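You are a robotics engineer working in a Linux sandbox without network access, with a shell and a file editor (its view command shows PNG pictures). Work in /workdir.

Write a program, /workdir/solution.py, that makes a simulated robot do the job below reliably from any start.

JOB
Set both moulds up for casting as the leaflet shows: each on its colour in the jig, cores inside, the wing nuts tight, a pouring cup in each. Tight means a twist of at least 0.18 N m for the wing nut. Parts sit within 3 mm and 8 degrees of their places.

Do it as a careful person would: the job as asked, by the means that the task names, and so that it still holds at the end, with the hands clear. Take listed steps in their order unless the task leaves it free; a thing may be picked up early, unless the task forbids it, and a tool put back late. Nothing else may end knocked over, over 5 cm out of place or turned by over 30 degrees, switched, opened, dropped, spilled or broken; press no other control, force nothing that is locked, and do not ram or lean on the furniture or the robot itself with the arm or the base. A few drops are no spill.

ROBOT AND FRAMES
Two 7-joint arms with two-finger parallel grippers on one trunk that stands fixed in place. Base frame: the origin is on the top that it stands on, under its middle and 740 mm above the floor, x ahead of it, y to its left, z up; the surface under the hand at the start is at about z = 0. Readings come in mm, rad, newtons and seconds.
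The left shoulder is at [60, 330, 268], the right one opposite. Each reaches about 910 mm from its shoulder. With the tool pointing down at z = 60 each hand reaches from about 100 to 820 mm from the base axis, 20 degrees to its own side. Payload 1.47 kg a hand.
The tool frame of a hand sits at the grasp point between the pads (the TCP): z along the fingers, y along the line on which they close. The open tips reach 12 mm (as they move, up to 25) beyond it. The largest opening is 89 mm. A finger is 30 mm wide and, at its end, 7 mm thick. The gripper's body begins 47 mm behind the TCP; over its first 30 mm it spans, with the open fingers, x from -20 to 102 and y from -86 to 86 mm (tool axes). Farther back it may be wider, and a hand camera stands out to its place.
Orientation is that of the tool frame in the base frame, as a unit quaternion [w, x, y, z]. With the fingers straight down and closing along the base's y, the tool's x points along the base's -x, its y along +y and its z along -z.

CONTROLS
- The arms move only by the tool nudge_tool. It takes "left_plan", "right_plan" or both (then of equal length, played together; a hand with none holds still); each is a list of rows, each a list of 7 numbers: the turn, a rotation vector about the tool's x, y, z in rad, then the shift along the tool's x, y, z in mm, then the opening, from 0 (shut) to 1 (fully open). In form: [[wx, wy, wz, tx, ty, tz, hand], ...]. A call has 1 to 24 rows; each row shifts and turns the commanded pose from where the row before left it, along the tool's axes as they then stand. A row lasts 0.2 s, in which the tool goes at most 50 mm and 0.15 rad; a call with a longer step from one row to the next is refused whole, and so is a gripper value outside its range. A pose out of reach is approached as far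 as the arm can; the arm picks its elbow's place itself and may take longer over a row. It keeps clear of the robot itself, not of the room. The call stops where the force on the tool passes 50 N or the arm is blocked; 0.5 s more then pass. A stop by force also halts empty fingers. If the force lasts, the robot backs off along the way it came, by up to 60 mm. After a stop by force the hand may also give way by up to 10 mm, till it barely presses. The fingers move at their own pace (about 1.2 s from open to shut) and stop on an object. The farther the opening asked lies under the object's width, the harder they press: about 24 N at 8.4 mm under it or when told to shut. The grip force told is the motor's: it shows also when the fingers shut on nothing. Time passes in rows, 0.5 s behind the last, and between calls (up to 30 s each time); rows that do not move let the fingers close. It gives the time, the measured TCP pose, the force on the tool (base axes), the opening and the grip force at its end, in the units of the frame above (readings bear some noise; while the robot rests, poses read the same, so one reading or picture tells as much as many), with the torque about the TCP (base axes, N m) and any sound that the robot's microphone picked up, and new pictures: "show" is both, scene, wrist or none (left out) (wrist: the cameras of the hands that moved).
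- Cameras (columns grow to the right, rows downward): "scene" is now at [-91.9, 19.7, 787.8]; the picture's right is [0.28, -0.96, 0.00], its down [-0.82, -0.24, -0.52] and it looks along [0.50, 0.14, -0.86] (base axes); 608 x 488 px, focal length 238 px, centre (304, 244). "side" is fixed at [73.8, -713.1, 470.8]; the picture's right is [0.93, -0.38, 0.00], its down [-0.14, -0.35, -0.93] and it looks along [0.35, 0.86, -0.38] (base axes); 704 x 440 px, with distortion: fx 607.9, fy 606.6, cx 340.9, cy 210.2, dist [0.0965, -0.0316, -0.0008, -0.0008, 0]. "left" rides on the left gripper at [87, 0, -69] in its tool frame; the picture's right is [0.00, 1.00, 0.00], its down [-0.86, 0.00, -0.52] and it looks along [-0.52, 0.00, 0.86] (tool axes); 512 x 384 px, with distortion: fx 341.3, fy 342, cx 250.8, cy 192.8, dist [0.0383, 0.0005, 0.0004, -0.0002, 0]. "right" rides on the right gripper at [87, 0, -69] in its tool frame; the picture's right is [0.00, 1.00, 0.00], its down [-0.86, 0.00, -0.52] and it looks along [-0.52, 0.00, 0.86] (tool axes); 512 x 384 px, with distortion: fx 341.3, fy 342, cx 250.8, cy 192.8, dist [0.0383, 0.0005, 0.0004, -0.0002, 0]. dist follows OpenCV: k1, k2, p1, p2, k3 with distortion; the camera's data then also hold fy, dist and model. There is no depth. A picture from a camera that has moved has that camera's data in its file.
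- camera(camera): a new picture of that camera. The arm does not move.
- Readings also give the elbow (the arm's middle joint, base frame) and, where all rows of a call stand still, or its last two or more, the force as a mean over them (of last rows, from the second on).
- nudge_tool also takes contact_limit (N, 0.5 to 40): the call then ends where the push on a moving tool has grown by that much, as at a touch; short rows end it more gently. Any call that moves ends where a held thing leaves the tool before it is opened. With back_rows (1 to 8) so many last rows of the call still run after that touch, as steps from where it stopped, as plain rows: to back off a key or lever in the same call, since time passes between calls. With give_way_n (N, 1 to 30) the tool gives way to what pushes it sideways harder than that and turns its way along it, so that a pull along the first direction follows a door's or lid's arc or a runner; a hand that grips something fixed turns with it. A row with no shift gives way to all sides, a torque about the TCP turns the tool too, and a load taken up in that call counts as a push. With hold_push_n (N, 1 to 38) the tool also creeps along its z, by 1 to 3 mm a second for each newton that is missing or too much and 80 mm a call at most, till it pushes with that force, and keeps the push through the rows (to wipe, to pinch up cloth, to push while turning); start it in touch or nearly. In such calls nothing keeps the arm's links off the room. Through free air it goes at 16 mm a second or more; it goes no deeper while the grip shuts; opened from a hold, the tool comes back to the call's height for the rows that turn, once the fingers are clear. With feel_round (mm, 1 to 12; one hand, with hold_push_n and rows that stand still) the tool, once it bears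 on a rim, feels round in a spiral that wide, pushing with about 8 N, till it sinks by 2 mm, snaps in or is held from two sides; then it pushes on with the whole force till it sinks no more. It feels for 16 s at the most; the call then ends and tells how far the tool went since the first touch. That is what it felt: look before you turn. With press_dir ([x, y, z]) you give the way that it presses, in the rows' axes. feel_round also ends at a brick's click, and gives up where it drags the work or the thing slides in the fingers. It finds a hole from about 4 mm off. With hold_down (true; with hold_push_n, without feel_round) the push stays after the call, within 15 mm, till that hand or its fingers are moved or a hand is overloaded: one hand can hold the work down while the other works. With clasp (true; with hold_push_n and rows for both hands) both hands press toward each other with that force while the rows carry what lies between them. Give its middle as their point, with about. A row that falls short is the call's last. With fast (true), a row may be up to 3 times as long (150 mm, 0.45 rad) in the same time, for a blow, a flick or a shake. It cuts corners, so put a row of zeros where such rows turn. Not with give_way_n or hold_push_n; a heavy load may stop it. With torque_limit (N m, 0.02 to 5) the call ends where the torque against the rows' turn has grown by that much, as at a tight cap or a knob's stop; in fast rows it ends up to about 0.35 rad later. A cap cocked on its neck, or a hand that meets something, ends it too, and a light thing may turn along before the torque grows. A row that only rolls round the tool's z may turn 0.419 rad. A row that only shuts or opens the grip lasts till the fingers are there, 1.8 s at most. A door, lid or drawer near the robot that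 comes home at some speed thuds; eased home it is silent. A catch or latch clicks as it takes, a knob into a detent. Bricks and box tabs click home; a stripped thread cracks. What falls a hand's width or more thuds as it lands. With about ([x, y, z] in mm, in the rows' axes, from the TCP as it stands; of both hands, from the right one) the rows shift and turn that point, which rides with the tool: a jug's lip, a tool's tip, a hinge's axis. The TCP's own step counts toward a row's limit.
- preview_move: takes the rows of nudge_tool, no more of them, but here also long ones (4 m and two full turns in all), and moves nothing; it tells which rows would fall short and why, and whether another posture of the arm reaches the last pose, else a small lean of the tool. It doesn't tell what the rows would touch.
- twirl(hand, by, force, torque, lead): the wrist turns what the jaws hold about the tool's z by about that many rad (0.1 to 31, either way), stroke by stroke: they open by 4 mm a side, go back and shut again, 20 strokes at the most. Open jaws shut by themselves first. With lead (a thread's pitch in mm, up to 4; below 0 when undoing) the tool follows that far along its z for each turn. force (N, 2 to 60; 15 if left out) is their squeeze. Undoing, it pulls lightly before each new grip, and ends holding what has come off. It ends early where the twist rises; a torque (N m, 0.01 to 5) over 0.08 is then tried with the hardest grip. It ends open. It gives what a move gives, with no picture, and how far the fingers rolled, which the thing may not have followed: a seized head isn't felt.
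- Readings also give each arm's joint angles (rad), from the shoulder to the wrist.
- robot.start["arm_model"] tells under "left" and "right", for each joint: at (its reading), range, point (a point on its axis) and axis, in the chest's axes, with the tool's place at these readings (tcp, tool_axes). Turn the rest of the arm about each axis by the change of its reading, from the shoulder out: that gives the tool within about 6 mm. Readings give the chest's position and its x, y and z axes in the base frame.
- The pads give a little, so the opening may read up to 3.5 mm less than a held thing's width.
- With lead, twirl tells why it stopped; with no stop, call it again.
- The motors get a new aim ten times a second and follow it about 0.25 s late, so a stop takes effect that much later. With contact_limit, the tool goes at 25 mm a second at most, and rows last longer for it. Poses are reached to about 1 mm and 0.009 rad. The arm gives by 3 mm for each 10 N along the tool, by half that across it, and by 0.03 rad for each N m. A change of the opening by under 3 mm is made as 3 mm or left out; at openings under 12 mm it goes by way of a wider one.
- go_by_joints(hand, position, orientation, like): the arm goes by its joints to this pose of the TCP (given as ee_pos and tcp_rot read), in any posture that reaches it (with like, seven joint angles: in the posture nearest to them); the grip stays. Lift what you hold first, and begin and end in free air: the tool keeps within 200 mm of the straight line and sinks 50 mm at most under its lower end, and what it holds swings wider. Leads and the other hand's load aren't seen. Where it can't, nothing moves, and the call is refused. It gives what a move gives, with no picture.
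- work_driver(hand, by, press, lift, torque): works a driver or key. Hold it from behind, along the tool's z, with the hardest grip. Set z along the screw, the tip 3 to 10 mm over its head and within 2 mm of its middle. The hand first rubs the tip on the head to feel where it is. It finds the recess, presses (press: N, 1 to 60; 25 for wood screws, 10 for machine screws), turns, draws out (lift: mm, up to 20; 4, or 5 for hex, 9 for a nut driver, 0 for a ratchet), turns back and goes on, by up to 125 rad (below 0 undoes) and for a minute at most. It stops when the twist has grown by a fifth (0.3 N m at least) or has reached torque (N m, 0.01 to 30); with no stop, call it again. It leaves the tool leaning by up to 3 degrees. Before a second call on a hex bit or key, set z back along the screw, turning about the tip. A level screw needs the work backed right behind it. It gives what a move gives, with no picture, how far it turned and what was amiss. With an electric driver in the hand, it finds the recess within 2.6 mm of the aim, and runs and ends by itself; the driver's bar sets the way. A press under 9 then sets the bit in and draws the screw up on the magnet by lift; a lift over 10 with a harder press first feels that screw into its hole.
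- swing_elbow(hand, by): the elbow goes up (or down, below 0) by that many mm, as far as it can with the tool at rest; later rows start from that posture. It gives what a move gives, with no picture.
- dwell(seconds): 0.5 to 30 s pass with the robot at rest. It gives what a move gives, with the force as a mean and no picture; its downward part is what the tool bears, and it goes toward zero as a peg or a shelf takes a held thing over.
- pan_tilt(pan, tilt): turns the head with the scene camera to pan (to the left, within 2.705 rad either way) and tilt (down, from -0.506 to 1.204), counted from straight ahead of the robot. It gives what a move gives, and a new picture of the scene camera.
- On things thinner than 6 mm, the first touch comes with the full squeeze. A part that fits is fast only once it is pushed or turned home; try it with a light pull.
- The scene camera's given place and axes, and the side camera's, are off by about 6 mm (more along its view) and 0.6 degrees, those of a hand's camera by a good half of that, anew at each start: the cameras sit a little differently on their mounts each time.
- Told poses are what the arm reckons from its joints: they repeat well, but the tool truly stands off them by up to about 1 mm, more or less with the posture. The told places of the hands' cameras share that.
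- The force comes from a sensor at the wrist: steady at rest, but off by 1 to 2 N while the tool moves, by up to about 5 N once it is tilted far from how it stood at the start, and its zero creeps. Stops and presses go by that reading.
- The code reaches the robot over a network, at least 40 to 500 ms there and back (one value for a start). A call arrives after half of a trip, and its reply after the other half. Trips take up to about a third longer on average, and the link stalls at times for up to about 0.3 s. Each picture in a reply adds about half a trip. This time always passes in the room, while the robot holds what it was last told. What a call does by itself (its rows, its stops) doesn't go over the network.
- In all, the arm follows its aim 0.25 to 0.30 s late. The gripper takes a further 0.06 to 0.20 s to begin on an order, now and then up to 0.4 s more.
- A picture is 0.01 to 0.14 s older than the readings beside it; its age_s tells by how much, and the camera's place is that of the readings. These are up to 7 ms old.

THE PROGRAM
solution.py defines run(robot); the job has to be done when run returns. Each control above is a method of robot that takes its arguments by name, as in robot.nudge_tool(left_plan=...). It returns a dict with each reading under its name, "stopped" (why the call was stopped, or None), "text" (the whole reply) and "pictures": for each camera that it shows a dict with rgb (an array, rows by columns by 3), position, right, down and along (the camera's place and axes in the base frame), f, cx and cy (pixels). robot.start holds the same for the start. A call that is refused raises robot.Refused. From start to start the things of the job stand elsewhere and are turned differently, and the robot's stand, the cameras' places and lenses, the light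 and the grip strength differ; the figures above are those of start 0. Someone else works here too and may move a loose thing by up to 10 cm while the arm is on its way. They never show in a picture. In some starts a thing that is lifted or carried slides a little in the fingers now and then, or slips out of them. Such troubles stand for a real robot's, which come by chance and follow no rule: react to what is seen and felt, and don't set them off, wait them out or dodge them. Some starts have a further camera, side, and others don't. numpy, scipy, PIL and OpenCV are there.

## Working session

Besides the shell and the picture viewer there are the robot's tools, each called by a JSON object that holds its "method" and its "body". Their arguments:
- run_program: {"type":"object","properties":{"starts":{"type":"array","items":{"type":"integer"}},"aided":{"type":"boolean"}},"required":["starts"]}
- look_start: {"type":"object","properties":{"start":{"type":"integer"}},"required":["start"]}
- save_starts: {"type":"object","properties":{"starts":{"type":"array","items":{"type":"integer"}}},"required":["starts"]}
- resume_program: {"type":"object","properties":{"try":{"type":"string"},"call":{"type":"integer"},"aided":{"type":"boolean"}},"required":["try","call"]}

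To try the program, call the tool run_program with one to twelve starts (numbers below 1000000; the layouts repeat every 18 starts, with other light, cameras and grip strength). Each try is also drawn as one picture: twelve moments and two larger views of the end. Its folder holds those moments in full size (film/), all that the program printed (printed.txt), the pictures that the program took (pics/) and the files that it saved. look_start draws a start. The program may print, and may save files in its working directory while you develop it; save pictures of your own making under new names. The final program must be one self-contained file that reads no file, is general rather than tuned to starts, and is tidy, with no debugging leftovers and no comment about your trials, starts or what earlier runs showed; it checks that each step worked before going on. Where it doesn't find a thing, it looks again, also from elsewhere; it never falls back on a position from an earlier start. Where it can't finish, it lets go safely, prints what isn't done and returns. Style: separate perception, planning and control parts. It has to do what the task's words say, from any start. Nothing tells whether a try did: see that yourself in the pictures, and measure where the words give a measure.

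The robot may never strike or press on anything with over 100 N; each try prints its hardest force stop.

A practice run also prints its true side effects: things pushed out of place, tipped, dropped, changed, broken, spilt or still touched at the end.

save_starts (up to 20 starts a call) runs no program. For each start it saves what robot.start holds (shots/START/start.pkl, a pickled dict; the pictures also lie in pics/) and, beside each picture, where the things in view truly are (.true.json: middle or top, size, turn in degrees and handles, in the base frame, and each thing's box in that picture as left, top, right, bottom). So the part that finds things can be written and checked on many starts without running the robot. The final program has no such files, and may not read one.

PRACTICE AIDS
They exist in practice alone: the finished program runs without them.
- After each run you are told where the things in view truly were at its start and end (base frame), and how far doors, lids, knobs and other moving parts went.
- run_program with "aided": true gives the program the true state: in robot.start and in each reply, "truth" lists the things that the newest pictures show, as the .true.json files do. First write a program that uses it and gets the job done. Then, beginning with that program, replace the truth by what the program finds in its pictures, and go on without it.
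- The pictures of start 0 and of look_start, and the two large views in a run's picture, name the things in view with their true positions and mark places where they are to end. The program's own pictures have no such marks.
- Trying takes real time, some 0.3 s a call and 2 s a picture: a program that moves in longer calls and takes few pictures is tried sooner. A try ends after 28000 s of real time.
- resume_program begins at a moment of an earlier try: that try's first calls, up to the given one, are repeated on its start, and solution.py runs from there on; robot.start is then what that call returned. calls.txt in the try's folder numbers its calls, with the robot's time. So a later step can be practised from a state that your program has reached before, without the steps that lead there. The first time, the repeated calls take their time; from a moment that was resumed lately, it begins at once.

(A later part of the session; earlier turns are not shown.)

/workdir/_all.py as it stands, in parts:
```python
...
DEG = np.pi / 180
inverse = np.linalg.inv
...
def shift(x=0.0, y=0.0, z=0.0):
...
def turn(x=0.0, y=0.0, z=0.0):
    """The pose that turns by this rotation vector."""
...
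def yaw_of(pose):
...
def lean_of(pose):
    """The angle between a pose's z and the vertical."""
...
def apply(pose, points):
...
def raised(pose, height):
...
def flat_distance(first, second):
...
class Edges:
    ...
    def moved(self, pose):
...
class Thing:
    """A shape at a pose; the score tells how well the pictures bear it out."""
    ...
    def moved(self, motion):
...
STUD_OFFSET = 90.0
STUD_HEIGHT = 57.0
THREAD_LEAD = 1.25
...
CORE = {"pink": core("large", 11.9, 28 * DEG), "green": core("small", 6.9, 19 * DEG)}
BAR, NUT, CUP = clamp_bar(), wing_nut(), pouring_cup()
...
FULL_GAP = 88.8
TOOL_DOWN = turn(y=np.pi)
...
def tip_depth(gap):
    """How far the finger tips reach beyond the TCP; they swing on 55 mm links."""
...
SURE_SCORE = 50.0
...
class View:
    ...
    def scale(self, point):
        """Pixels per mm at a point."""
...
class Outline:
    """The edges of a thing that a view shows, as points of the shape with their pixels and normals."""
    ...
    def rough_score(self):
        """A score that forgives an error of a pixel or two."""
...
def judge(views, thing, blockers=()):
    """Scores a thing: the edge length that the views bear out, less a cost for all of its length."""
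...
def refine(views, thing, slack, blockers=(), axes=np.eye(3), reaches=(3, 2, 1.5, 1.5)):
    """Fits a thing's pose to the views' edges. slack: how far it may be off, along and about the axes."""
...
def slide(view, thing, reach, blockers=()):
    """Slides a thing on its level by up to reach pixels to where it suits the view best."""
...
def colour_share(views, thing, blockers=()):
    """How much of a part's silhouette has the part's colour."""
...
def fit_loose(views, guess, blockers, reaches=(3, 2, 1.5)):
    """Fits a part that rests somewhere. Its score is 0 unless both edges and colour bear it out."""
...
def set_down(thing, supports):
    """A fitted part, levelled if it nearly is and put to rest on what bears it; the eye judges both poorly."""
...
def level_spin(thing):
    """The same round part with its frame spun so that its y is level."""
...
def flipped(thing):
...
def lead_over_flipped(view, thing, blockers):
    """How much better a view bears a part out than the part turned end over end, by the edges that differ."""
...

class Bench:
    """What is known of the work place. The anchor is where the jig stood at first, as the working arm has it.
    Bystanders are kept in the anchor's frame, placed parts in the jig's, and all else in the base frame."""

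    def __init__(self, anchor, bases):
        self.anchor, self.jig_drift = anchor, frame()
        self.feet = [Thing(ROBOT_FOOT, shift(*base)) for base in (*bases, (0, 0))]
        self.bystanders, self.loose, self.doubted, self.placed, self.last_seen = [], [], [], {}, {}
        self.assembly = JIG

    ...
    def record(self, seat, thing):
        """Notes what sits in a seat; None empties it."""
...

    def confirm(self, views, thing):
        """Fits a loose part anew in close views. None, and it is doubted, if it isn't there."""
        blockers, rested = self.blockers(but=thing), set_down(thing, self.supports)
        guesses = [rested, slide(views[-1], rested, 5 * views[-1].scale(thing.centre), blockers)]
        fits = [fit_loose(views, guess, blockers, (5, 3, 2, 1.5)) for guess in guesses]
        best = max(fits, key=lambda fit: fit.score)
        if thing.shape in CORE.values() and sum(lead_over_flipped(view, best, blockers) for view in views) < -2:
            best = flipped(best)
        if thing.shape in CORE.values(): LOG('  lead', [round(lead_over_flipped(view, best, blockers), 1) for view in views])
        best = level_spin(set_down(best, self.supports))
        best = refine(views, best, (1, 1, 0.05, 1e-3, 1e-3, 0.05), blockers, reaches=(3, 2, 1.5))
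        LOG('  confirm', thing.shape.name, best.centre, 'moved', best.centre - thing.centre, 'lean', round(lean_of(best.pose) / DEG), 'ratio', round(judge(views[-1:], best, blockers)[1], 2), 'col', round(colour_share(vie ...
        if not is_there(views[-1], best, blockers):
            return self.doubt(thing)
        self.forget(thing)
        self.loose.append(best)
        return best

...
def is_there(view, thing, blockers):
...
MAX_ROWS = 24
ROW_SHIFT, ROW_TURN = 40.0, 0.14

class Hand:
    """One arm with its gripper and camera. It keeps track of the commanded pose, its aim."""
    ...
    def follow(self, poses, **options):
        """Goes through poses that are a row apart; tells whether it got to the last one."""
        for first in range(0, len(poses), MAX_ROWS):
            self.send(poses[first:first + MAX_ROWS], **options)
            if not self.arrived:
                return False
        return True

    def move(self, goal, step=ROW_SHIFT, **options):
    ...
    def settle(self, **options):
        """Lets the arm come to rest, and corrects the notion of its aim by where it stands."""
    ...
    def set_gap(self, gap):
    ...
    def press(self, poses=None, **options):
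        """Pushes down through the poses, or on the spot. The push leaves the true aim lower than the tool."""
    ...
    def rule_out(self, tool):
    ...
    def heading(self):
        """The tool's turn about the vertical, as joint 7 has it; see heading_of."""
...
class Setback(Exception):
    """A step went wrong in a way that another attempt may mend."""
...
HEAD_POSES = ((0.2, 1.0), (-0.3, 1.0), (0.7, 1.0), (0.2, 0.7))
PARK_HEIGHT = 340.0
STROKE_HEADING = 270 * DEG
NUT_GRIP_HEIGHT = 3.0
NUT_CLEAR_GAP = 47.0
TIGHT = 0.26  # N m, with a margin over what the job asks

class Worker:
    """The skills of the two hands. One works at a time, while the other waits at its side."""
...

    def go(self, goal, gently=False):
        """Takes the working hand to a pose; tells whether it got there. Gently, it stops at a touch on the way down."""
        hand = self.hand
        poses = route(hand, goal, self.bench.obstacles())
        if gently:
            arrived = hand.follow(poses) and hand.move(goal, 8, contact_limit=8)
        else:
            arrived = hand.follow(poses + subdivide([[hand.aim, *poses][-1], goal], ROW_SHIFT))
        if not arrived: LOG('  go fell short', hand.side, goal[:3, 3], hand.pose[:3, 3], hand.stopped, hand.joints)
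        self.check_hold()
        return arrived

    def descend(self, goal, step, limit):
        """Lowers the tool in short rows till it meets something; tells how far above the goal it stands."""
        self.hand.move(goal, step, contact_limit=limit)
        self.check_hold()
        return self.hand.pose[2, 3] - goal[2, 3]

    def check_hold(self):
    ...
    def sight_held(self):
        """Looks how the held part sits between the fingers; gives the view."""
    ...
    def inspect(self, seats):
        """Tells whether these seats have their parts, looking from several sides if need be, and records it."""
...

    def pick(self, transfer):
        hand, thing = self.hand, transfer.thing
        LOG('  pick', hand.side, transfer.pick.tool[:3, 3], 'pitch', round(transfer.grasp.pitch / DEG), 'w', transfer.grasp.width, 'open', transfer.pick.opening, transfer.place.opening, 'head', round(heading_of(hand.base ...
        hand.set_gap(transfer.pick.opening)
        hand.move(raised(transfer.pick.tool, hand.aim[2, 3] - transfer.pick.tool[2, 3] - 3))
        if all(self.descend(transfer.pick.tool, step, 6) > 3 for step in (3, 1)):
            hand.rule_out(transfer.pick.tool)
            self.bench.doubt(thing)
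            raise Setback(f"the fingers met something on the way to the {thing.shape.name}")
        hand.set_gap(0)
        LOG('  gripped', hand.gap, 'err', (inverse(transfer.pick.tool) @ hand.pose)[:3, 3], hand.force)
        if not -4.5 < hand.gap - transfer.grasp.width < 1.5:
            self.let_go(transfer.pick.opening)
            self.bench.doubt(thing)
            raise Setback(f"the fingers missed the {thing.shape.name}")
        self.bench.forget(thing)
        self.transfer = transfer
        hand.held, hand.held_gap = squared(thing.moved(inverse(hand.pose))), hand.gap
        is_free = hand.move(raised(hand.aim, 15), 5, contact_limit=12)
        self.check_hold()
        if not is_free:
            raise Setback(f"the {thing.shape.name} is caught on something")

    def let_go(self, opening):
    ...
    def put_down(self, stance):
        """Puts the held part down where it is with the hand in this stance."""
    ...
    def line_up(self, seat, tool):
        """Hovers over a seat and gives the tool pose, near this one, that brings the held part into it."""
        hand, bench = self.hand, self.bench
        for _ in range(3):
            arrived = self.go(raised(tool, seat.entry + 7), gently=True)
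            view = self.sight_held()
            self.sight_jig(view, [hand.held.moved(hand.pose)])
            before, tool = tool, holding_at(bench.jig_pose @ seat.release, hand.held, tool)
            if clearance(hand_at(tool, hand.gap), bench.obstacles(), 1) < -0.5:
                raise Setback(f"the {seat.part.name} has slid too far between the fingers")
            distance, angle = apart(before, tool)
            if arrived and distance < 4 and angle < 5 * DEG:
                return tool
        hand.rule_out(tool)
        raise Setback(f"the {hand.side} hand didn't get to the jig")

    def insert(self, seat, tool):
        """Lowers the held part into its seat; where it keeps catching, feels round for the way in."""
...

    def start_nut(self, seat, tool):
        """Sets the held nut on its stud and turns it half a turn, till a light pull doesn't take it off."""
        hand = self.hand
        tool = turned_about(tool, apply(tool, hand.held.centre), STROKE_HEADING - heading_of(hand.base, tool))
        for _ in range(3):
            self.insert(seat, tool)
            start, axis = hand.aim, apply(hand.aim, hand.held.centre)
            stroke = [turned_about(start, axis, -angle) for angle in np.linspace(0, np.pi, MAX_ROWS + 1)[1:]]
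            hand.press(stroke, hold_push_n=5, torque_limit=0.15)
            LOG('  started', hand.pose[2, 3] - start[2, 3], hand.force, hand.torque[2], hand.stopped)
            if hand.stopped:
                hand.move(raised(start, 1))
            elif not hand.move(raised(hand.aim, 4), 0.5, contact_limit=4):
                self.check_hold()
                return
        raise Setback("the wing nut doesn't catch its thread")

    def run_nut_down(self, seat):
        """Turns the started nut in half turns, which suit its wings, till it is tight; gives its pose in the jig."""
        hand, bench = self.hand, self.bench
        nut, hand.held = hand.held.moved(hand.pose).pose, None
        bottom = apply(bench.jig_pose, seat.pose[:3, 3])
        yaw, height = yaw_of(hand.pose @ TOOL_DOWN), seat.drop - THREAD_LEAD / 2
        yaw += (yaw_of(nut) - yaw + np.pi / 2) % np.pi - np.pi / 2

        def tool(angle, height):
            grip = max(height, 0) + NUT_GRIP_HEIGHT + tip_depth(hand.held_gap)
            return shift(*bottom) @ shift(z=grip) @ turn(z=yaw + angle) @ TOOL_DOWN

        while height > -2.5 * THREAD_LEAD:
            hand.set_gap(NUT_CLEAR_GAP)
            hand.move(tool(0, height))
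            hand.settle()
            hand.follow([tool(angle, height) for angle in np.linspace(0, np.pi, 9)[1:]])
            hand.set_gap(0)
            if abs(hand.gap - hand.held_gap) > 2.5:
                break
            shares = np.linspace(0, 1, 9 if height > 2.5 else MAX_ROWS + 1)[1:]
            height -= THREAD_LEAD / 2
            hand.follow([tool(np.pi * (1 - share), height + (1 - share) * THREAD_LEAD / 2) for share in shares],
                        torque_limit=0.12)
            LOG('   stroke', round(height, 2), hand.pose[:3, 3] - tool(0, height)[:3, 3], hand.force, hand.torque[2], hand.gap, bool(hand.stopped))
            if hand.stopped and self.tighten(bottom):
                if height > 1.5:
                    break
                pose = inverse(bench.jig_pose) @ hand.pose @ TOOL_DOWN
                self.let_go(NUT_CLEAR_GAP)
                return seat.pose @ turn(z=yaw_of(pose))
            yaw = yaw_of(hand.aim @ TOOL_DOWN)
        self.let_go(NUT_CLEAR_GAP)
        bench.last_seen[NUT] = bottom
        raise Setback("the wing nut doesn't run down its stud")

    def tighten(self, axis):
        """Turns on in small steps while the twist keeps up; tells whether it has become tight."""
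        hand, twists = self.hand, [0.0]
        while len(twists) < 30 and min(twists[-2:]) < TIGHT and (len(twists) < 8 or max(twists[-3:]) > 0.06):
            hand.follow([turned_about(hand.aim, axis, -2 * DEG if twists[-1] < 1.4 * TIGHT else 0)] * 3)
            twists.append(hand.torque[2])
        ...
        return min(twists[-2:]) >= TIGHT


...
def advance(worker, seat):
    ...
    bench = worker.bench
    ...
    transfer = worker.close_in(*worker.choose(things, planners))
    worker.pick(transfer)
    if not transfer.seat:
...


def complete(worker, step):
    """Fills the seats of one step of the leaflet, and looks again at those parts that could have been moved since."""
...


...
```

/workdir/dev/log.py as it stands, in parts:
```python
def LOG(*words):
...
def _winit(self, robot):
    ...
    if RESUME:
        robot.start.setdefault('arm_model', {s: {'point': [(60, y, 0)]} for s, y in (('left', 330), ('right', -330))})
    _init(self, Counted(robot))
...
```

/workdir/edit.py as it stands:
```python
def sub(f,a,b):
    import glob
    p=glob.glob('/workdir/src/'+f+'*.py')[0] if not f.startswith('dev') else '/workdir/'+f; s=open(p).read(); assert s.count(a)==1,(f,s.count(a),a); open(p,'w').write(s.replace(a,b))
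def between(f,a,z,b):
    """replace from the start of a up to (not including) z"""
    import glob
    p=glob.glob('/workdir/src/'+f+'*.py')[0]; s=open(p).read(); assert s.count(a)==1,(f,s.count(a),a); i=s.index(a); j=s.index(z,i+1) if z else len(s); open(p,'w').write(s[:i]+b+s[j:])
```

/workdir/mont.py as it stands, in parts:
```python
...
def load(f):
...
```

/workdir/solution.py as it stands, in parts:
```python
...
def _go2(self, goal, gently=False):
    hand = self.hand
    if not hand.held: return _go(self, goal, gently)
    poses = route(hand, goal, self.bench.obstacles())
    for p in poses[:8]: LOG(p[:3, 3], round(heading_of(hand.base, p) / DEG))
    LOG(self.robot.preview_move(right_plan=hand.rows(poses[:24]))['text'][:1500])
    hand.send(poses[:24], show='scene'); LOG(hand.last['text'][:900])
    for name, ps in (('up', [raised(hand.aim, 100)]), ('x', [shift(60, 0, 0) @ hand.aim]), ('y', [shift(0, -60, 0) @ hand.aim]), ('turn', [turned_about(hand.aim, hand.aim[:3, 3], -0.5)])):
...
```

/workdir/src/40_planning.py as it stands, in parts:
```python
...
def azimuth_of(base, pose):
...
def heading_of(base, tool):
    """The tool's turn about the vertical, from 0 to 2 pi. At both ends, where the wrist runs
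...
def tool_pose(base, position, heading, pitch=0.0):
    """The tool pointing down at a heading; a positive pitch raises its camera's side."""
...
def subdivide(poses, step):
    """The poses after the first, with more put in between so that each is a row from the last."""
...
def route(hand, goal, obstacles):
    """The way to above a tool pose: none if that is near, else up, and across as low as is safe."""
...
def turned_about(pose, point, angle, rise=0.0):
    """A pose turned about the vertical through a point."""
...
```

{"method": "resume_program", "body": {"try": "027_start50", "call": 551}}

```text
start 50: the program ran to its end; ended at 1097 s after 18 calls; force stops 0; side effects: mould nut0 is still touched; picture: runs/029_start50/film.png
truly, at the start (base frame, mm): lower green mould half middle [203.0, 224.0, 22.0], turned 109.0 degrees; upper green mould half middle [287.0, 340.0, 19.0], turned -55.0 degrees; small brass core middle [400.0, -2.0, 19.0], turned -78.0 degrees; small brass core middle [521.0, 0.0, 7.0], turned 87.0 degrees; lower pink mould half middle [240.0, -158.0, 22.0], turned -94.0 degrees; upper pink mould half middle [285.0, -245.0, 19.0], turned -90.0 degrees; large brass core middle [375.0, -300.0, 19.0], turned -112.0 degrees; clamp bar middle [445.0, 20.0, 14.0], turned -90.0 degrees; pouring cup middle [408.0, 358.0, 30.0], turned -93.0 degrees; pouring cup middle [369.0, -212.0, 30.0], turned -71.0 degrees; wing nut middle [195.0, 315.0, 20.0], turned -49.0 degrees; wing nut middle [428.0, -238.0, 20.0], turned -59.0 degrees; casting jig middle [320.0, 20.0, 44.0], turned -90.0 degrees; black project board middle [345.0, 20.0, 11.0], turned -90.0 degrees; casting leaflet middle [630.0, 20.0, 133.0],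 turned -90.0 degrees
truly, at the end (base frame, mm): lower green mould half middle [321.0, 57.0, 36.0], turned 90.0 degrees; upper green mould half middle [321.0, 57.0, 53.0], turned -90.0 degrees; lower pink mould half middle [320.0, -15.0, 36.0], turned -90.0 degrees; upper pink mould half middle [321.0, -15.0, 53.0], turned -90.0 degrees; clamp bar middle [320.0, 20.0, 68.0], turned -90.0 degrees; pouring cup middle [408.0, 358.0, 30.0], turned -93.0 degrees; pouring cup middle [369.0, -212.0, 30.0], turned -71.0 degrees; wing nut middle [200.0, 295.0, 104.0], turned -48.0 degrees; wing nut middle [320.0, 110.0, 84.0], turned 2.0 degrees; casting jig middle [320.0, 20.0, 44.0], turned -90.0 degrees; black project board middle [345.0, 20.0, 11.0], turned -90.0 degrees; blue t-shirt middle [497.0, 573.0, 44.0], its own corners (two of the hem, then the upper outer ends) [[489.0, 667.0, 3.0], [515.0, 563.0, 2.0], [369.0, 654.0, 12.0], [557.0, 642.0, 1.0]], the middle of its top edge [466.0, 463.0, 5.0], 12% lying open
```

```bash
cd /workdir && tail -n +6 runs/029_start50/log.txt | cut -c1-1100; ls runs/029_start50/pics | tail -3
```

```text
  pick right [193.29 316.71  36.25] pitch 0 w 17.4 open 35.4 26.4 head 233 165 cost 0.0 4.3 0.0
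  gripped 17.1 err [-0.05 -0.14  0.48] [-0.8  0.1 -0.4]
[193.29 316.71  86.03] 233
[193.29 316.71 120.81] 233
[203.9  284.39 120.81] 236
[214.5  252.07 120.81] 239
[225.11 219.76 120.81] 242
[235.71 187.44 120.81] 245
[246.31 155.13 120.81] 248
[256.92 122.81 120.8 ] 251
right hand would fall short: row 3, 4, 5, 6, 7, 8, 9, 10, 11, 12, 13, 14 (row 3: the arm would meet the other arm; short by 10.0 mm and 0.0 rad; another posture of the arm reaches the last pose)
time: 1096.2
left_ee_pos: [299.4, 420.4, 339.9]
left_tcp_rot: [-0.002, 0.984, 0.178, -0.001]
left_ft_force: [0.7, -0.4, 0.2]
left_wrist_torque: [0.05, 0.09, -0.01]
left_finger_gap: 88.9
left_grip_force: 0.0
left_joint angles: [-0.344, -0.761, -0.009, 2.351, -0.009, 1.552, 0.007]
left_elbow: [-94.9, 275.2, 516.1]
right_ee_pos: [200.5, 294.3, 120.9]
right_tcp_rot: [0.0, 0.404, 0.915, -0.003]
right_ft_force: [-0.9, 0.4, -1.0]
right_wrist_torque: [-0.05, -0.14, -0.02]
right_finger_gap: 17.1
right_grip_force: 28.0
right_joint angles: [0.927, 0.784, 0.621, 1.358, -0.464, 1.152, -0.712]
right_elbow: [178.1, -121.9, 445.9]
right hand out of reach, approached as far as the arm can: row 3 (row 3: the arm would meet the other arm; short by 10.0 mm and 0.0 rad)
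right joints allow a turn about the tool's z of: [4.189, 0.0]
chest position: [0.1, -0.1, 268.2]
chest axes: [[1.0, 0.0, 0.0], [0.0, 1.0, 0.
up right hand would fall short: row 1 (row 1: the arm would meet the other arm; short by 57.0 mm and 0.0 rad; another posture of the arm reaches the last pose)
x every row is in reach
y right hand would fall short: row 1 (row 1: the arm would meet the other arm; short by 59.0 mm and 0.0 rad; another posture of the arm reaches the last pose)
turn every row is in reach
611_right.png
618_scene.json
618_scene.png
```

```bash
cd /workdir && python - <<'E'
from edit import *
sub('50','''        """Goes through poses that are a row apart; tells whether it got to the last one."""
        for first''','''        """Goes to the first pose and through the others, which are a row apart; tells whether it got to the end."""
        poses = subdivide([self.aim, *poses[:1]], ROW_SHIFT) + poses[1:]
        for first''')
between('55','    def go(self, goal','    def descend','''    def go(self, goal, gently=False):
        """Takes the working hand to a pose; tells whether it got there. Gently, it stops at a touch on the way down."""
        hand, obstacles = self.hand, self.bench.obstacles()
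        arrived = hand.follow(route(hand, goal, obstacles))
        if not arrived and not hand.stopped and flat_distance(hand.aim[:3, 3], goal[:3, 3]) > 30:
            LOG('  detour', hand.side, goal[:3, 3], hand.pose[:3, 3], hand.joints)
            hand.follow(route(hand, shift(x=DETOUR) @ hand.aim, obstacles))
            arrived = hand.follow(route(hand, goal, obstacles))
        arrived = arrived and (hand.move(goal, 8, contact_limit=8) if gently else hand.move(goal))
        if not arrived: LOG('  go fell short', hand.side, goal[:3, 3], hand.pose[:3, 3], hand.stopped, hand.joints)
        self.check_hold()
        return arrived

''')
sub('55','PARK_HEIGHT = 340.0\n','PARK_HEIGHT = 340.0\nDETOUR = 80.0  # away from the robot, where the arm has come too near to it\n')
sub('55','''TIGHT = 0.26''','''NUT_CENTRING = 0.07  # mm for each N of sideways pull
TIGHT = 0.26''')
sub('55','''            arrived = self.go(raised(tool, seat.entry + 7), gently=True)
            view = self.sight_held()
''','''            arrived = self.go(raised(tool, seat.entry + 7), gently=True)
            if flat_distance(hand.pose[:3, 3], tool[:3, 3]) > 30:
                break
            view = self.sight_held()
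''')
sub('55','''        hand.rule_out(tool)
        raise Setback(f"the {hand.side} hand didn't get to the jig")''','''        hand.rule_out(self.transfer.pick.tool)
        hand.rule_out(self.transfer.place.tool)
        raise Setback(f"the {hand.side} hand didn't get to the jig")''')
between('55','    def run_nut_down','    def tighten','''    def run_nut_down(self, seat):
        """Turns the started nut in half turns, which suit its wings, till it is tight; gives its pose in the jig."""
        hand, bench = self.hand, self.bench
        nut, hand.held = hand.held.moved(hand.pose).pose, None
        bottom = apply(bench.jig_pose, seat.pose[:3, 3])
        yaw, height = yaw_of(hand.pose @ TOOL_DOWN), min(nut[2, 3] - bottom[2], seat.drop - THREAD_LEAD / 2)
        yaw += (yaw_of(nut) - yaw + np.pi / 2) % np.pi - np.pi / 2
        yaw += np.pi * round((STROKE_HEADING - np.pi - hand.heading()) / np.pi)

        def tool(angle, height):
            grip = max(height, 0) + NUT_GRIP_HEIGHT + tip_depth(hand.held_gap)
            return shift(*bottom) @ shift(z=grip) @ turn(z=yaw + angle) @ TOOL_DOWN

        hand.set_gap(NUT_CLEAR_GAP)
        hand.move(tool(0, height))
        hand.settle()
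        while height > -2.5 * THREAD_LEAD:
            hand.follow([tool(angle, height) for angle in np.linspace(0, np.pi, 9)])
            hand.set_gap(0)
            if abs(hand.gap - hand.held_gap) > 2.5:
                break
            shares = np.linspace(0, 1, 9 if height > 2.5 else MAX_ROWS)
            height -= THREAD_LEAD / 2
            hand.follow([tool(np.pi * (1 - share), height + (1 - share) * THREAD_LEAD / 2) for share in shares],
                        torque_limit=0.12)
            LOG('   stroke', round(height, 2), hand.pose[:3, 3] - tool(0, height)[:3, 3], hand.force, hand.torque[2], hand.gap, bool(hand.stopped), bottom)
            if hand.stopped and self.tighten(bottom):
                if height > 1.5:
                    break
                pose = inverse(bench.jig_pose) @ hand.pose @ TOOL_DOWN
                self.let_go(NUT_CLEAR_GAP)
                return seat.pose @ turn(z=yaw_of(pose))
            yaw, pull = yaw_of(hand.aim @ TOOL_DOWN), hand.force
            hand.set_gap(NUT_CLEAR_GAP)
            bottom[:2] += NUT_CENTRING * (pull - hand.force)[:2]
        self.let_go(NUT_CLEAR_GAP)
        bench.last_seen[NUT] = bottom
        raise Setback("the wing nut doesn't run down its stud")

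''')
E
grep -n "def recover" -A12 src/55*
```

```text
288:    def recover(self):
289-        """Frees the hand after a setback: what it still holds goes back to where it came from."""
290-        hand = self.hand or self.hands[0]
291-        try:
292-            hand.move(raised(hand.aim, 30), 10)
293-            self.check_hold()
294-            if hand.held:
295-                self.put_down(self.transfer.pick)
296-        except Setback as setback:
297-            print(f"Setback: {setback}.")
298-
299-    def line_up(self, seat, tool):
300-        """Hovers over a seat and gives the tool pose, near this one, that brings the held part into it."""
```

```bash
cd /workdir && python - <<'E'
import pickle
st=pickle.load(open('shots/1/start.pkl','rb')); print(st['arm_model']['left']['range'])
from edit import *
between('55','    def start_nut','    def tighten','''    def nut_holds(self):
        """Whether a light pull fails to take the held nut off its stud."""
        holds = not self.hand.move(raised(self.hand.aim, 4), 0.5, contact_limit=4)
        self.check_hold()
        return holds

    def start_nut(self, seat, tool):
        """Sets the held nut on its stud and turns it half a turn, till it holds."""
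        hand = self.hand
        tool = turned_about(tool, apply(tool, hand.held.centre), STROKE_HEADING - heading_of(hand.base, tool))
        for _ in range(3):
            self.insert(seat, tool)
            start, axis = hand.aim, apply(hand.aim, hand.held.centre)
            stroke = [turned_about(start, axis, -angle) for angle in np.linspace(0, np.pi, MAX_ROWS + 1)[1:]]
            hand.press(stroke, hold_push_n=5, torque_limit=0.15)
            LOG('  started', hand.pose[2, 3] - start[2, 3], hand.force, hand.torque[2], hand.stopped)
            if hand.stopped:
                hand.move(raised(start, 1))
            elif self.nut_holds():
                return
        raise Setback("the wing nut doesn't catch its thread")

    def run_nut_down(self, seat):
        """Turns the started nut in half turns, which suit its wings, till it is tight; gives its pose in the jig.
        The axis of the turns follows the stud's sideways pull, so that the jig isn't dragged."""
        hand, bench = self.hand, self.bench
        nut, hand.held = hand.held.moved(hand.pose).pose, None
        bottom = apply(bench.jig_pose, seat.pose[:3, 3])
        azimuth = azimuth_of(hand.base, nut)
        wings, height = yaw_of(nut) - azimuth, min(nut[2, 3] - bottom[2], seat.drop - THREAD_LEAD / 2)

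        def helix(start, end, drop, step):
            grip = NUT_GRIP_HEIGHT + tip_depth(hand.held_gap)
            return [tool_pose(hand.base, bottom + (0, 0, grip + max(height - share * drop, 0)),
                              start + share * (end - start))
                    for share in np.linspace(0, 1, 2 + int(abs(end - start) / step))]

        hand.set_gap(NUT_CLEAR_GAP)
        hand.settle()
        while height > -2.5 * THREAD_LEAD:
            wings = LAST_STROKE_END + (wings - LAST_STROKE_END) % np.pi
            hand.follow(helix(hand.heading(), wings + np.pi, 0, ROW_ROLL))
            hand.set_gap(0)
            if abs(hand.gap - hand.held_gap) > 2.5:
                break
            hand.follow(helix(wings + np.pi, wings, THREAD_LEAD / 2, ROW_ROLL if height > 2.5 else ROW_TURN),
                        torque_limit=0.12)
            height -= THREAD_LEAD / 2
            LOG('   stroke', round(height, 2), hand.pose[:3, 3] - hand.aim[:3, 3], hand.force, hand.torque[2], hand.gap, bool(hand.stopped), bottom)
            if hand.stopped and self.tighten(bottom):
                if height > 1.5:
                    break
                pose = inverse(bench.jig_pose) @ hand.pose @ TOOL_DOWN
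                self.let_go(NUT_CLEAR_GAP)
                return seat.pose @ turn(z=yaw_of(pose))
            wings, pull = hand.heading(), hand.force
            hand.set_gap(NUT_CLEAR_GAP)
            bottom[:2] += NUT_CENTRING * (pull - hand.force)[:2]
        self.let_go(NUT_CLEAR_GAP)
        bench.loose.append(Thing(NUT, shift(*bottom) @ turn(z=wings + azimuth), SURE_SCORE))
        raise Setback("the wing nut doesn't run down its stud")

''')
sub('55','NUT_GRIP_HEIGHT = 3.0','LAST_STROKE_END = 20 * DEG\nNUT_GRIP_HEIGHT = 3.0')
sub('50','ROW_SHIFT, ROW_TURN = 40.0, 0.14','ROW_SHIFT, ROW_TURN, ROW_ROLL = 40.0, 0.14, 0.4')
sub('55','''    def pick(self, transfer):
''','''    def grip(self, transfer):
''')
sub('55','''        is_free = hand.move(raised(hand.aim, 15), 5, contact_limit=12)
        self.check_hold()
        if not is_free:
            raise Setback(f"the {thing.shape.name} is caught on something")
''','''
    def lift(self):
        is_free = self.hand.move(raised(self.hand.aim, 15), 5, contact_limit=12)
        self.check_hold()
        if not is_free:
            raise Setback(f"the {self.hand.held.shape.name} is caught on something")
''')
sub('55','''        try:
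            hand.move(raised(hand.aim, 30), 10)
''','''        try:
            if not hand.held:
                hand.set_gap(max(hand.opening, min(hand.gap + 8, FULL_GAP)))
            hand.move(raised(hand.aim, 30), 10)
''')
sub('55','''        except Setback as setback:
            print(f"Setback: {setback}.")
''','''        except (Setback, self.robot.Refused) as setback:
            print(f"Setback: {setback}.")
''')
between('60','    worker.pick(transfer)','def complete','''    worker.grip(transfer)
    if transfer.seat and seat.part is NUT:
        if not (bench.stud_of(transfer.thing) and worker.nut_holds()):
            worker.lift()
            worker.start_nut(seat, transfer.place.tool)
        bench.record(seat, Thing(NUT, worker.run_nut_down(seat)))
    elif transfer.seat:
        worker.lift()
        worker.insert(seat, transfer.place.tool)
        worker.let_go(transfer.place.opening)
        if not worker.inspect([seat]):
            raise Setback(f"the {seat.part.name} doesn't sit in its place")
    else:
        worker.lift()
        worker.put_down(transfer.place)


''')
sub('60','        except Setback as setback:','        except (Setback, worker.robot.Refused) as setback:')
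between('38','    def confirm(self','        if not is_there(views[-1]','''    def stud_of(self, thing):
        """For a wing nut that sits on a stud, the same nut in line with the stud and on its top."""
        x, y, z = apply(inverse(self.jig_pose), thing.pose[:3, 3])
        if thing.shape is NUT and z > STUD_HEIGHT - 12 and np.hypot(x, abs(y) - STUD_OFFSET) < 4:
            return Thing(NUT, self.jig_pose @ shift(0, np.sign(y) * STUD_OFFSET, STUD_HEIGHT))
        return None

    def confirm(self, views, thing):
        """Fits a loose part anew in close views. None, and it is doubted, if it isn't there."""
        blockers, on_stud = self.blockers(but=thing), self.stud_of(thing)
        best = fit_on_stud(views, on_stud) if on_stud else fit_resting(views, thing, self.supports, blockers)
        LOG('  confirm', thing.shape.name, best.centre, 'moved', best.centre - thing.centre, 'lean', round(lean_of(best.pose) / DEG), 'ratio', round(judge(views[-1:], best, blockers)[1], 2), 'col', round(colour_share(views[-1:], best, blockers), 2), round(best.score))
''')
sub('38','''class Bench:
''','''def fit_resting(views, thing, supports, blockers):
    """Fits a part that is known roughly; a core may be the other way up."""
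    rested = set_down(thing, supports)
    guesses = [rested, slide(views[-1], rested, 5 * views[-1].scale(thing.centre), blockers)]
    best = max((fit_loose(views, guess, blockers, (5, 3, 2, 1.5)) for guess in guesses), key=lambda fit: fit.score)
    if thing.shape in CORE.values() and sum(lead_over_flipped(view, best, blockers) for view in views) < -2:
        best = flipped(best)
    best = level_spin(set_down(best, supports))
    return refine(views, best, (1, 1, 0.05, 1e-3, 1e-3, 0.05), blockers, reaches=(3, 2, 1.5))


def fit_on_stud(views, nut):
    """Fits a wing nut that may have been turned some way down from the top of its stud."""
    guesses = [replace(nut, pose=nut.pose @ shift(z=-depth) @ turn(z=yaw * DEG))
               for depth in range(0, 9, 2) for yaw in range(0, 180, 10)]
    best = max(guesses, key=lambda guess: sum(Outline(view, guess).rough_score() for view in views))
    return refine(views, best, (1, 1, 2, 1e-3, 1e-3, 0.1), reaches=(4, 3, 2, 1.5))


class Bench:
''')
E
cat > dev/probe.py <<'E'

_follow = Hand.follow
_count = [0]
def _f(self, poses, **options):
    r = _follow(self, poses, **options)
    if options.get('torque_limit') == 0.12:
        _count[0] += 1
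        if _count[0] == 4: self.held_gap = 30
    return r
Hand.follow = _f
E
python build.py log short probe resume=027_start50:551
```

```text
[[-3.05433, 3.05433], [-2.02458, 2.05949], [-3.05433, 3.05433], [-0.05236, 3.15905], [-3.05433, 3.05433], [-1.65806, 3.10669], [-3.05433, 3.05433]]
/workdir/runs/027_start50/state551.pkl
```

{"method": "resume_program", "body": {"try": "027_start50", "call": 551}}

```text
start 50: the program ran to its end; ended at 1353 s after 158 calls; force stops 0; side effects: none; picture: runs/030_start50/film.png
truly, at the start (base frame, mm): lower green mould half middle [203.0, 224.0, 22.0], turned 109.0 degrees; upper green mould half middle [287.0, 340.0, 19.0], turned -55.0 degrees; small brass core middle [400.0, -2.0, 19.0], turned -78.0 degrees; small brass core middle [521.0, 0.0, 7.0], turned 87.0 degrees; lower pink mould half middle [240.0, -158.0, 22.0], turned -94.0 degrees; upper pink mould half middle [285.0, -245.0, 19.0], turned -90.0 degrees; large brass core middle [375.0, -300.0, 19.0], turned -112.0 degrees; clamp bar middle [445.0, 20.0, 14.0], turned -90.0 degrees; pouring cup middle [408.0, 358.0, 30.0], turned -93.0 degrees; pouring cup middle [369.0, -212.0, 30.0], turned -71.0 degrees; wing nut middle [195.0, 315.0, 20.0], turned -49.0 degrees; wing nut middle [428.0, -238.0, 20.0], turned -59.0 degrees; casting jig middle [320.0, 20.0, 44.0], turned -90.0 degrees; black project board middle [345.0, 20.0, 11.0], turned -90.0 degrees; casting leaflet middle [630.0, 20.0, 133.0], turned -90.0 degrees
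truly, at the end (base frame, mm): lower green mould half middle [321.0, 57.0, 36.0], turned 90.0 degrees; upper green mould half middle [321.0, 57.0, 53.0], turned -90.0 degrees; lower pink mould half middle [320.0, -15.0, 36.0], turned -90.0 degrees; upper pink mould half middle [320.0, -15.0, 53.0], turned -90.0 degrees; clamp bar middle [320.0, 21.0, 68.0], turned -90.0 degrees; pouring cup middle [320.0, -15.0, 78.0], turned -144.0 degrees; pouring cup middle [321.0, 56.0, 78.0], turned 2.0 degrees; wing nut middle [320.0, -69.0, 84.0], turned -13.0 degrees; wing nut middle [321.0, 111.0, 84.0], turned 2.0 degrees; blue t-shirt middle [497.0, 573.0, 44.0], its own corners (two of the hem, then the upper outer ends) [[489.0, 667.0, 3.0], [515.0, 563.0, 2.0], [369.0, 654.0, 12.0], [557.0, 642.0, 1.0]], the middle of its top edge [466.0, 463.0, 5.0], 12% lying open
Setback: the wing nut doesn't run down its stud.
```

```bash
cd /workdir && ./lg 030 200 | grep -v 'twist\|  jig\|seated\|lead' | head -40
```

```text
== 030_start50
@551 t=1078 SEAT wing nut
  confirm wing nut [193.19 316.67  19.5 ] moved [-0.1   0.04 -0.  ] lean 0 ratio 0.57 col 0.56 89
  confirm wing nut [193.27 316.69  19.5 ] moved [0.08 0.02 0.01] lean 0 ratio 0.58 col 0.36 195
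  pick right [193.27 316.7   36.25] pitch 0 w 17.4 open 35.4 26.4 head 232 165 cost 0.0 4.3 0.0
  gripped 17.1 err [-0.22  0.03  0.47] [-0.9  0.2 -0.5]
  detour right [320.64 -71.1  115.02] [200.93 294.06 120.88] [ 0.92  0.78  0.62  1.36 -0.46  1.15 -0.7 ]
  held [-0.34  0.04  0.26] [ 0.89 -0.2   0.15] ratio 0.56 114 [117, 116, 116, 114, 115]
  insert off [ 0.25 -0.36] height -0.18 [-2.9 -1.2  4.9] False
  started 1.0177355248103623 [-3.  -2.1  5.4] 0.0 None
   stroke 4.49 [ 0.03 -0.36 -0.44] [-0.7  0.4 -0.6] 0.0 16.8 False [319.57 -69.44  72.9 ]
   stroke 3.87 [ 0.22 -0.36 -0.12] [-1.6 -2.5  0.4] 0.02 16.8 False [319.59 -69.43  72.9 ]
   stroke 3.24 [ 0.07  0.11 -0.69] [-0.5  0.8 -0.9] 0.01 16.8 False [319.53 -69.61  72.9 ]
   stroke 2.62 [ 0.44 -0.15  0.03] [-1.1  0.1 -1.2] -0.02 16.8 False [319.57 -69.54  72.9 ]
SETBACK the wing nut doesn't run down its stud
@597 t=1163 SEAT wing nut
  confirm wing nut [319.56 -69.42  86.3 ] moved [-0.01  0.12  2.91] lean 0 ratio 0.56 col 0.58 85
  confirm wing nut [319.45 -69.19  86.83] moved [-0.11  0.22  0.53] lean 0 ratio 0.59 col 0.54 196
  pick right [319.46 -69.19 103.58] pitch 0 w 17.4 open 35.4 26.4 head 270 165 cost 0.0 0.6 0.0
  gripped 16.8 err [-0.06 -0.09  0.58] [-0.8  0.4 -0.8]
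   stroke 2.81 [ 0.87 -0.56 -0.2 ] [ 1.2 -1.2 -0.6] -0.02 16.8 False [319.57 -69.44  72.9 ]
   stroke 2.19 [ 0.44 -0.44  0.82] [-1.   0.1 -0.9] -0.02 16.4 False [319.7  -69.56  72.9 ]
   stroke 1.56 [-0.06 -0.04  0.15] [-0.3  1.2 -0.9] -0.05 16.4 False [319.7  -69.55  72.9 ]
   stroke 0.94 [ 0.19 -0.31  0.47] [-0.9  0.4 -0.2] -0.03 16.4 False [319.75 -69.48  72.9 ]
   stroke 0.31 [0. 0. 0.] [-1.2  0.4  0.1] -0.08 16.1 True [319.76 -69.47  72.9 ]
@649 t=1260 SEAT review
@649 t=1260 SEAT pouring cup
  confirm pouring cup [ 368.94 -211.51   29.51] moved [ 0.94 -0.16  0.01] lean 0 ratio 0.79 col 0.91 220
  confirm pouring cup [ 369.09 -211.62   29.49] moved [ 0.15 -0.11 -0.03] lean 0 ratio 0.77 col 0.81 471
  pick right [ 369.12 -211.63   59.03] pitch 0 w 32 open 50 41.0 head 146 184 cost 0.0 0.1 0.3
  gripped 28.7 err [ 0.19  0.34 -0.1 ] [-0.9  0.2 -0.7]
  held [ 1.27 -0.17 -1.17] [ 0.2   0.21 -0.45] ratio 0.59 179 [180, 180, 180, 180, 63]
  insert off [0.62 0.28] height 0.02 [-2.1  1.2  3.9] False
@673 t=1299 SEAT pouring cup
  confirm pouring cup [408.62 357.8   29.53] moved [-0.26  0.45  0.03] lean 0 ratio 0.79 col 0.76 223
  confirm pouring cup [408.67 357.78  29.55] moved [ 0.06 -0.03  0.02] lean 0 ratio 0.67 col 0.52 442
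  pick left [408.69 357.78  65.09] pitch 0 w 32 open 50 41.0 head 180 188 cost 0.0 0.0 0.1
  gripped 29.0 err [ 0.22 -0.45  0.07] [ 0.7 -0.3  0.5]
  held [ 0.73  0.62 -0.8 ] [-1.05  0.14 -2.08] ratio 0.58 165 [166, 166, 166, 166, 166]
  insert off [ 0.61 -0.58] height 0.06 [ 0.7 -0.9  3.7] False
```

```bash
cd /workdir && for d in runs/02[2-9]* runs/030*; do n=$(grep -c '  gripped' $d/log.txt); s=$(grep 'SETBACK.*slipped' $d/log.txt | sed 's/SETBACK the //; s/ slipped.*//' | tr '\n' ','); m=$(python - <<E
import re
print([round(max(abs(float(x)) for x in m.group(1).split()),1) for l in open('$d/log.txt') for m in [re.match(r'  held \[(.*?)\]',l)] if m and max(abs(float(x)) for x in m.group(1).split())>2.5])
E
); echo "$(basename $d) grips $n slips: $s slides $m"; done
```

```text
022_start3 grips 12 slips:  slides []
022_start4 grips 13 slips: lower green mould half,large brass core,clamp bar, slides []
022_start5 grips 13 slips: clamp bar, slides []
022_start6 grips 13 slips:  slides [5.9]
023_start1 grips 3 slips:  slides []
023_start11 grips 4 slips:  slides []
023_start12 grips 2 slips: lower pink mould half, slides []
023_start2 grips 13 slips: lower green mould half, slides [4.2]
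024_start1 grips 2 slips:  slides []
025_start1 grips 0 slips:  slides []
026_start1 grips 14 slips: wing nut, slides [5.2]
027_start43 grips 12 slips:  slides []
027_start44 grips 10 slips:  slides []
027_start47 grips 14 slips:  slides []
027_start50 grips 19 slips:  slides [3.8]
028_start50 grips 0 slips:  slides []
029_start50 grips 1 slips:  slides []
030_start50 grips 4 slips:  slides []
```

```bash
cd /workdir && cat > dev/drop.py <<'E'

_go = Worker.go
_DROPPED = set()
_RNG = []
DROP_CHANCE = 0.6
def _go_drop(self, goal, gently=False):
    hand = self.hand
    if not _RNG: _RNG.append(np.random.default_rng(int(abs(self.bench.anchor[:2, 3].sum()) * 1e4)))
    rng, seat = _RNG[0], self.transfer and self.transfer.seat
    if not (hand.held and seat and gently) or seat in _DROPPED:
        return _go(self, goal, gently)
    _DROPPED.add(seat)
    if rng.random() > DROP_CHANCE:
        return _go(self, goal, gently)
    poses = route(hand, goal, self.bench.obstacles())
    poses = subdivide([hand.aim, *poses], 25)
    far = [flat_distance(p[:3, 3], goal[:3, 3]) for p in poses]
    want = rng.choice([0, 0, 30, 50, 70, 100, 140])
    k = max(1, next(i for i, d in enumerate(far) if d <= want + 1e-3))
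    if want == 0:
        hand.follow(poses); hand.move(goal, 8, contact_limit=8); rest = [hand.aim] * 2
    else:
        hand.follow(poses[:k]); rest = poses[k:]
    LOG('DROP', hand.held.shape.name, want, hand.pose[:3, 3])
    hand.opening = hand.gap + 8
    hand.follow(rest)
    hand.move(raised(hand.aim, 25))
    hand.set_gap(0)
    self.check_hold()
Worker.go = _go_drop
E
python build.py log short drop
```

```text
(no output)
```

{"method": "run_program", "body": {"starts": [45,46,49]}}

```text
start 45: the program ran to its end; ended at 1663 s after 918 calls; force stops 0; side effects: none; picture: runs/031_start45/film.png
truly, at the start (base frame, mm): lower green mould half middle [222.0, -23.0, 22.0], turned -9.0 degrees; upper green mould half middle [210.0, 308.0, 19.0], turned -37.0 degrees; small brass core middle [350.0, 168.0, 19.0], turned -123.0 degrees; small brass core middle [449.0, 288.0, 19.0], turned 34.0 degrees; lower pink mould half middle [285.0, -155.0, 22.0], turned -90.0 degrees; upper pink mould half middle [285.0, -245.0, 19.0], turned -90.0 degrees; large brass core middle [377.0, -224.0, 19.0], turned 125.0 degrees; clamp bar middle [489.0, 74.0, 14.0], turned 89.0 degrees; pouring cup middle [456.0, 372.0, 30.0], turned -177.0 degrees; pouring cup middle [390.0, -147.0, 30.0], turned -41.0 degrees; wing nut middle [285.0, 365.0, 20.0], turned -90.0 degrees; wing nut middle [456.0, -314.0, 20.0], turned 179.0 degrees; casting jig middle [320.0, 20.0, 44.0], turned -90.0 degrees; black project board middle [345.0, 20.0, 11.0], turned -90.0 degrees; casting leaflet middle [630.0, 20.0, 133.0], turned -90.0 degrees
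truly, at the end (base frame, mm): lower green mould half middle [320.0, 56.0, 36.0], turned -90.0 degrees; upper green mould half middle [320.0, 56.0, 53.0], turned -90.0 degrees; small brass core middle [302.0, 56.0, 45.0], turned -20.0 degrees; small brass core middle [339.0, 56.0, 45.0], turned 18.0 degrees; lower pink mould half middle [320.0, -16.0, 36.0], turned -90.0 degrees; upper pink mould half middle [320.0, -16.0, 53.0], turned -90.0 degrees; large brass core middle [320.0, -16.0, 45.0], turned 116.0 degrees; clamp bar middle [320.0, 20.0, 68.0], turned 90.0 degrees; pouring cup middle [363.0, 106.0, 35.0], turned 128.0 degrees; pouring cup middle [320.0, 55.0, 78.0], turned 15.0 degrees; wing nut middle [320.0, 110.0, 84.0], turned 88.0 degrees; wing nut middle [320.0, -70.0, 84.0], turned -14.0 degrees; blue t-shirt middle [497.0, 573.0, 44.0], its own corners (two of the hem, then the upper outer ends) [[489.0, 667.0, 3.0], [515.0, 563.0, 2.0], [369.0, 654.0, 12.0], [557.0, 642.0, 1.0]], the middle of its top edge [466.0, 463.0, 5.0], 12% lying open
Setback: the lower green mould half slipped out of the fingers.
Setback: the lower pink mould half isn't where it was.
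Setback: the small brass core slipped out of the fingers.
Setback: the large brass core slipped out of the fingers.
Setback: the clamp bar slipped out of the fingers.
Setback: the wing nut slipped out of the fingers.
Setback: the pouring cup slipped out of the fingers.
Setback: neither hand has a way to take the pouring cup.
Setback: neither hand has a way to take the pouring cup.
Setback: neither hand has a way to take the pouring cup.
Setback: neither hand has a way to take the pouring cup.
Setback: the pouring cup isn't where it was.
Setback: neither hand has a way to take the pouring cup.
Stopped: one step keeps going wrong.
Not done: the pouring cup isn't in its place.

start 46: the program ran to its end; ended at 741 s after 444 calls; force stops 0; side effects: none; picture: runs/031_start46/film.png
truly, at the start (base frame, mm): lower green mould half middle [238.0, 187.0, 22.0], turned -77.0 degrees; upper green mould half middle [202.0, 306.0, 19.0], turned -63.0 degrees; small brass core middle [419.0, 250.0, 19.0], turned -72.0 degrees; small brass core middle [362.0, 166.0, 19.0], turned 33.0 degrees; lower pink mould half middle [285.0, -155.0, 22.0], turned -90.0 degrees; upper pink mould half middle [274.0, -242.0, 19.0], turned 33.0 degrees; large brass core middle [282.0, -343.0, 19.0], turned -2.0 degrees; clamp bar middle [484.0, 71.0, 14.0], turned -95.0 degrees; pouring cup middle [339.0, 414.0, 30.0], turned 14.0 degrees; pouring cup middle [452.0, -131.0, 30.0], turned -83.0 degrees; wing nut middle [285.0, 302.0, 20.0], turned -127.0 degrees; wing nut middle [353.0, -362.0, 20.0], turned 91.0 degrees; casting leaflet middle [630.0, 20.0, 133.0], turned -90.0 degrees; casting jig middle [320.0, 20.0, 44.0], turned -90.0 degrees; black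 project board middle [345.0, 20.0, 11.0], turned -90.0 degrees
truly, at the end (base frame, mm): lower green mould half middle [320.0, 56.0, 36.0], turned -90.0 degrees; upper green mould half middle [202.0, 306.0, 19.0], turned -63.0 degrees; small brass core middle [419.0, 250.0, 19.0], turned -72.0 degrees; small brass core middle [362.0, 166.0, 19.0], turned 33.0 degrees; lower pink mould half middle [327.0, -31.0, 52.0], turned -53.0 degrees; upper pink mould half middle [274.0, -242.0, 19.0], turned 33.0 degrees; large brass core middle [282.0, -343.0, 19.0], turned -2.0 degrees; clamp bar middle [484.0, 71.0, 14.0], turned -95.0 degrees; pouring cup middle [339.0, 414.0, 30.0], turned 14.0 degrees; pouring cup middle [452.0, -131.0, 30.0], turned -83.0 degrees; wing nut middle [285.0, 302.0, 20.0], turned -127.0 degrees; wing nut middle [353.0, -362.0, 20.0], turned 91.0 degrees; blue t-shirt middle [497.0, 573.0, 44.0], its own corners (two of the hem, then the upper outer ends) [[489.0, 667.0, 3.0], [515.0, 563.0, 2.0], [369.0, 654.0, 12.0], [557.0, 642.0, 1.0]], the middle of its top edge [466.0, 463.0, 5.0], 12% lying open
Setback: the lower pink mould half slipped out of the fingers.
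Setback: no lower pink mould half is to be seen.
Setback: no lower pink mould half is to be seen.
Setback: no lower pink mould half is to be seen.
Setback: no lower pink mould half is to be seen.
Setback: no lower pink mould half is to be seen.
Setback: no lower pink mould half is to be seen.
Stopped: one step keeps going wrong.
Not done: the lower pink mould half isn't in its place.
Not done: the small brass core isn't in its place.
Not done: the small brass core isn't in its place.
Not done: the large brass core isn't in its place.
Not done: the upper green mould half isn't in its place.
Not done: the upper pink mould half isn't in its place.
Not done: the clamp bar isn't in its place.
Not done: the wing nut isn't in its place.
Not done: the wing nut isn't in its place.
Not done: the pouring cup isn't in its place.
Not done: the pouring cup isn't in its place.

start 49: the program ran to its end; ended at 1069 s after 619 calls; force stops 0; side effects: none; picture: runs/031_start49/film.png
truly, at the start (base frame, mm): lower green mould half middle [279.0, 319.0, 22.0], turned 94.0 degrees; upper green mould half middle [285.0, 385.0, 19.0], turned -90.0 degrees; small brass core middle [430.0, 230.0, 19.0], turned -72.0 degrees; small brass core middle [356.0, 311.0, 19.0], turned -137.0 degrees; lower pink mould half middle [269.0, -35.0, 22.0], turned -100.0 degrees; upper pink mould half middle [285.0, -145.0, 19.0], turned -90.0 degrees; large brass core middle [279.0, -276.0, 19.0], turned -92.0 degrees; clamp bar middle [482.0, 99.0, 14.0], turned -87.0 degrees; pouring cup middle [458.0, 434.0, 30.0], turned -96.0 degrees; pouring cup middle [485.0, -81.0, 30.0], turned -114.0 degrees; wing nut middle [233.0, 475.0, 20.0], turned 47.0 degrees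; wing nut middle [390.0, -238.0, 20.0], turned -102.0 degrees; casting leaflet middle [630.0, 120.0, 133.0], turned -90.0 degrees; black project board middle [345.0, 120.0, 11.0], turned -90.0 degrees; casting jig middle [320.0, 120.0, 44.0], turned -90.0 degrees
truly, at the end (base frame, mm): lower green mould half middle [320.0, 156.0, 36.0], turned 90.0 degrees; upper green mould half middle [321.0, 155.0, 53.0], turned -90.0 degrees; small brass core middle [340.0, 155.0, 45.0], turned -92.0 degrees; small brass core middle [302.0, 155.0, 45.0], turned 177.0 degrees; lower pink mould half middle [320.0, 84.0, 36.0], turned -90.0 degrees; upper pink mould half middle [320.0, 84.0, 53.0], turned -90.0 degrees; large brass core middle [321.0, 84.0, 45.0], turned -24.0 degrees; clamp bar middle [405.0, 116.0, 14.0], turned -90.0 degrees; pouring cup middle [458.0, 434.0, 30.0], turned -96.0 degrees; pouring cup middle [485.0, -81.0, 30.0], turned -114.0 degrees; wing nut middle [390.0, -238.0, 20.0], turned -102.0 degrees; blue t-shirt middle [498.0, 673.0, 44.0], its own corners (two of the hem, then the upper outer ends) [[490.0, 767.0, 3.0], [516.0, 663.0, 2.0], [369.0, 754.0, 12.0], [557.0, 742.0, 1.0]], the middle of its top edge [466.0, 563.0, 5.0], 12% lying open
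Setback: the small brass core slipped out of the fingers.
Setback: the clamp bar slipped out of the fingers.
Setback: neither hand has a way to take the clamp bar.
Setback: neither hand has a way to take the clamp bar.
Setback: neither hand has a way to take the clamp bar.
Setback: neither hand has a way to take the clamp bar.
Setback: neither hand has a way to take the clamp bar.
Setback: neither hand has a way to take the clamp bar.
Stopped: one step keeps going wrong.
Not done: the clamp bar isn't in its place.
Not done: the wing nut isn't in its place.
Not done: the wing nut isn't in its place.
Not done: the pouring cup isn't in its place.
Not done: the pouring cup isn't in its place.
```

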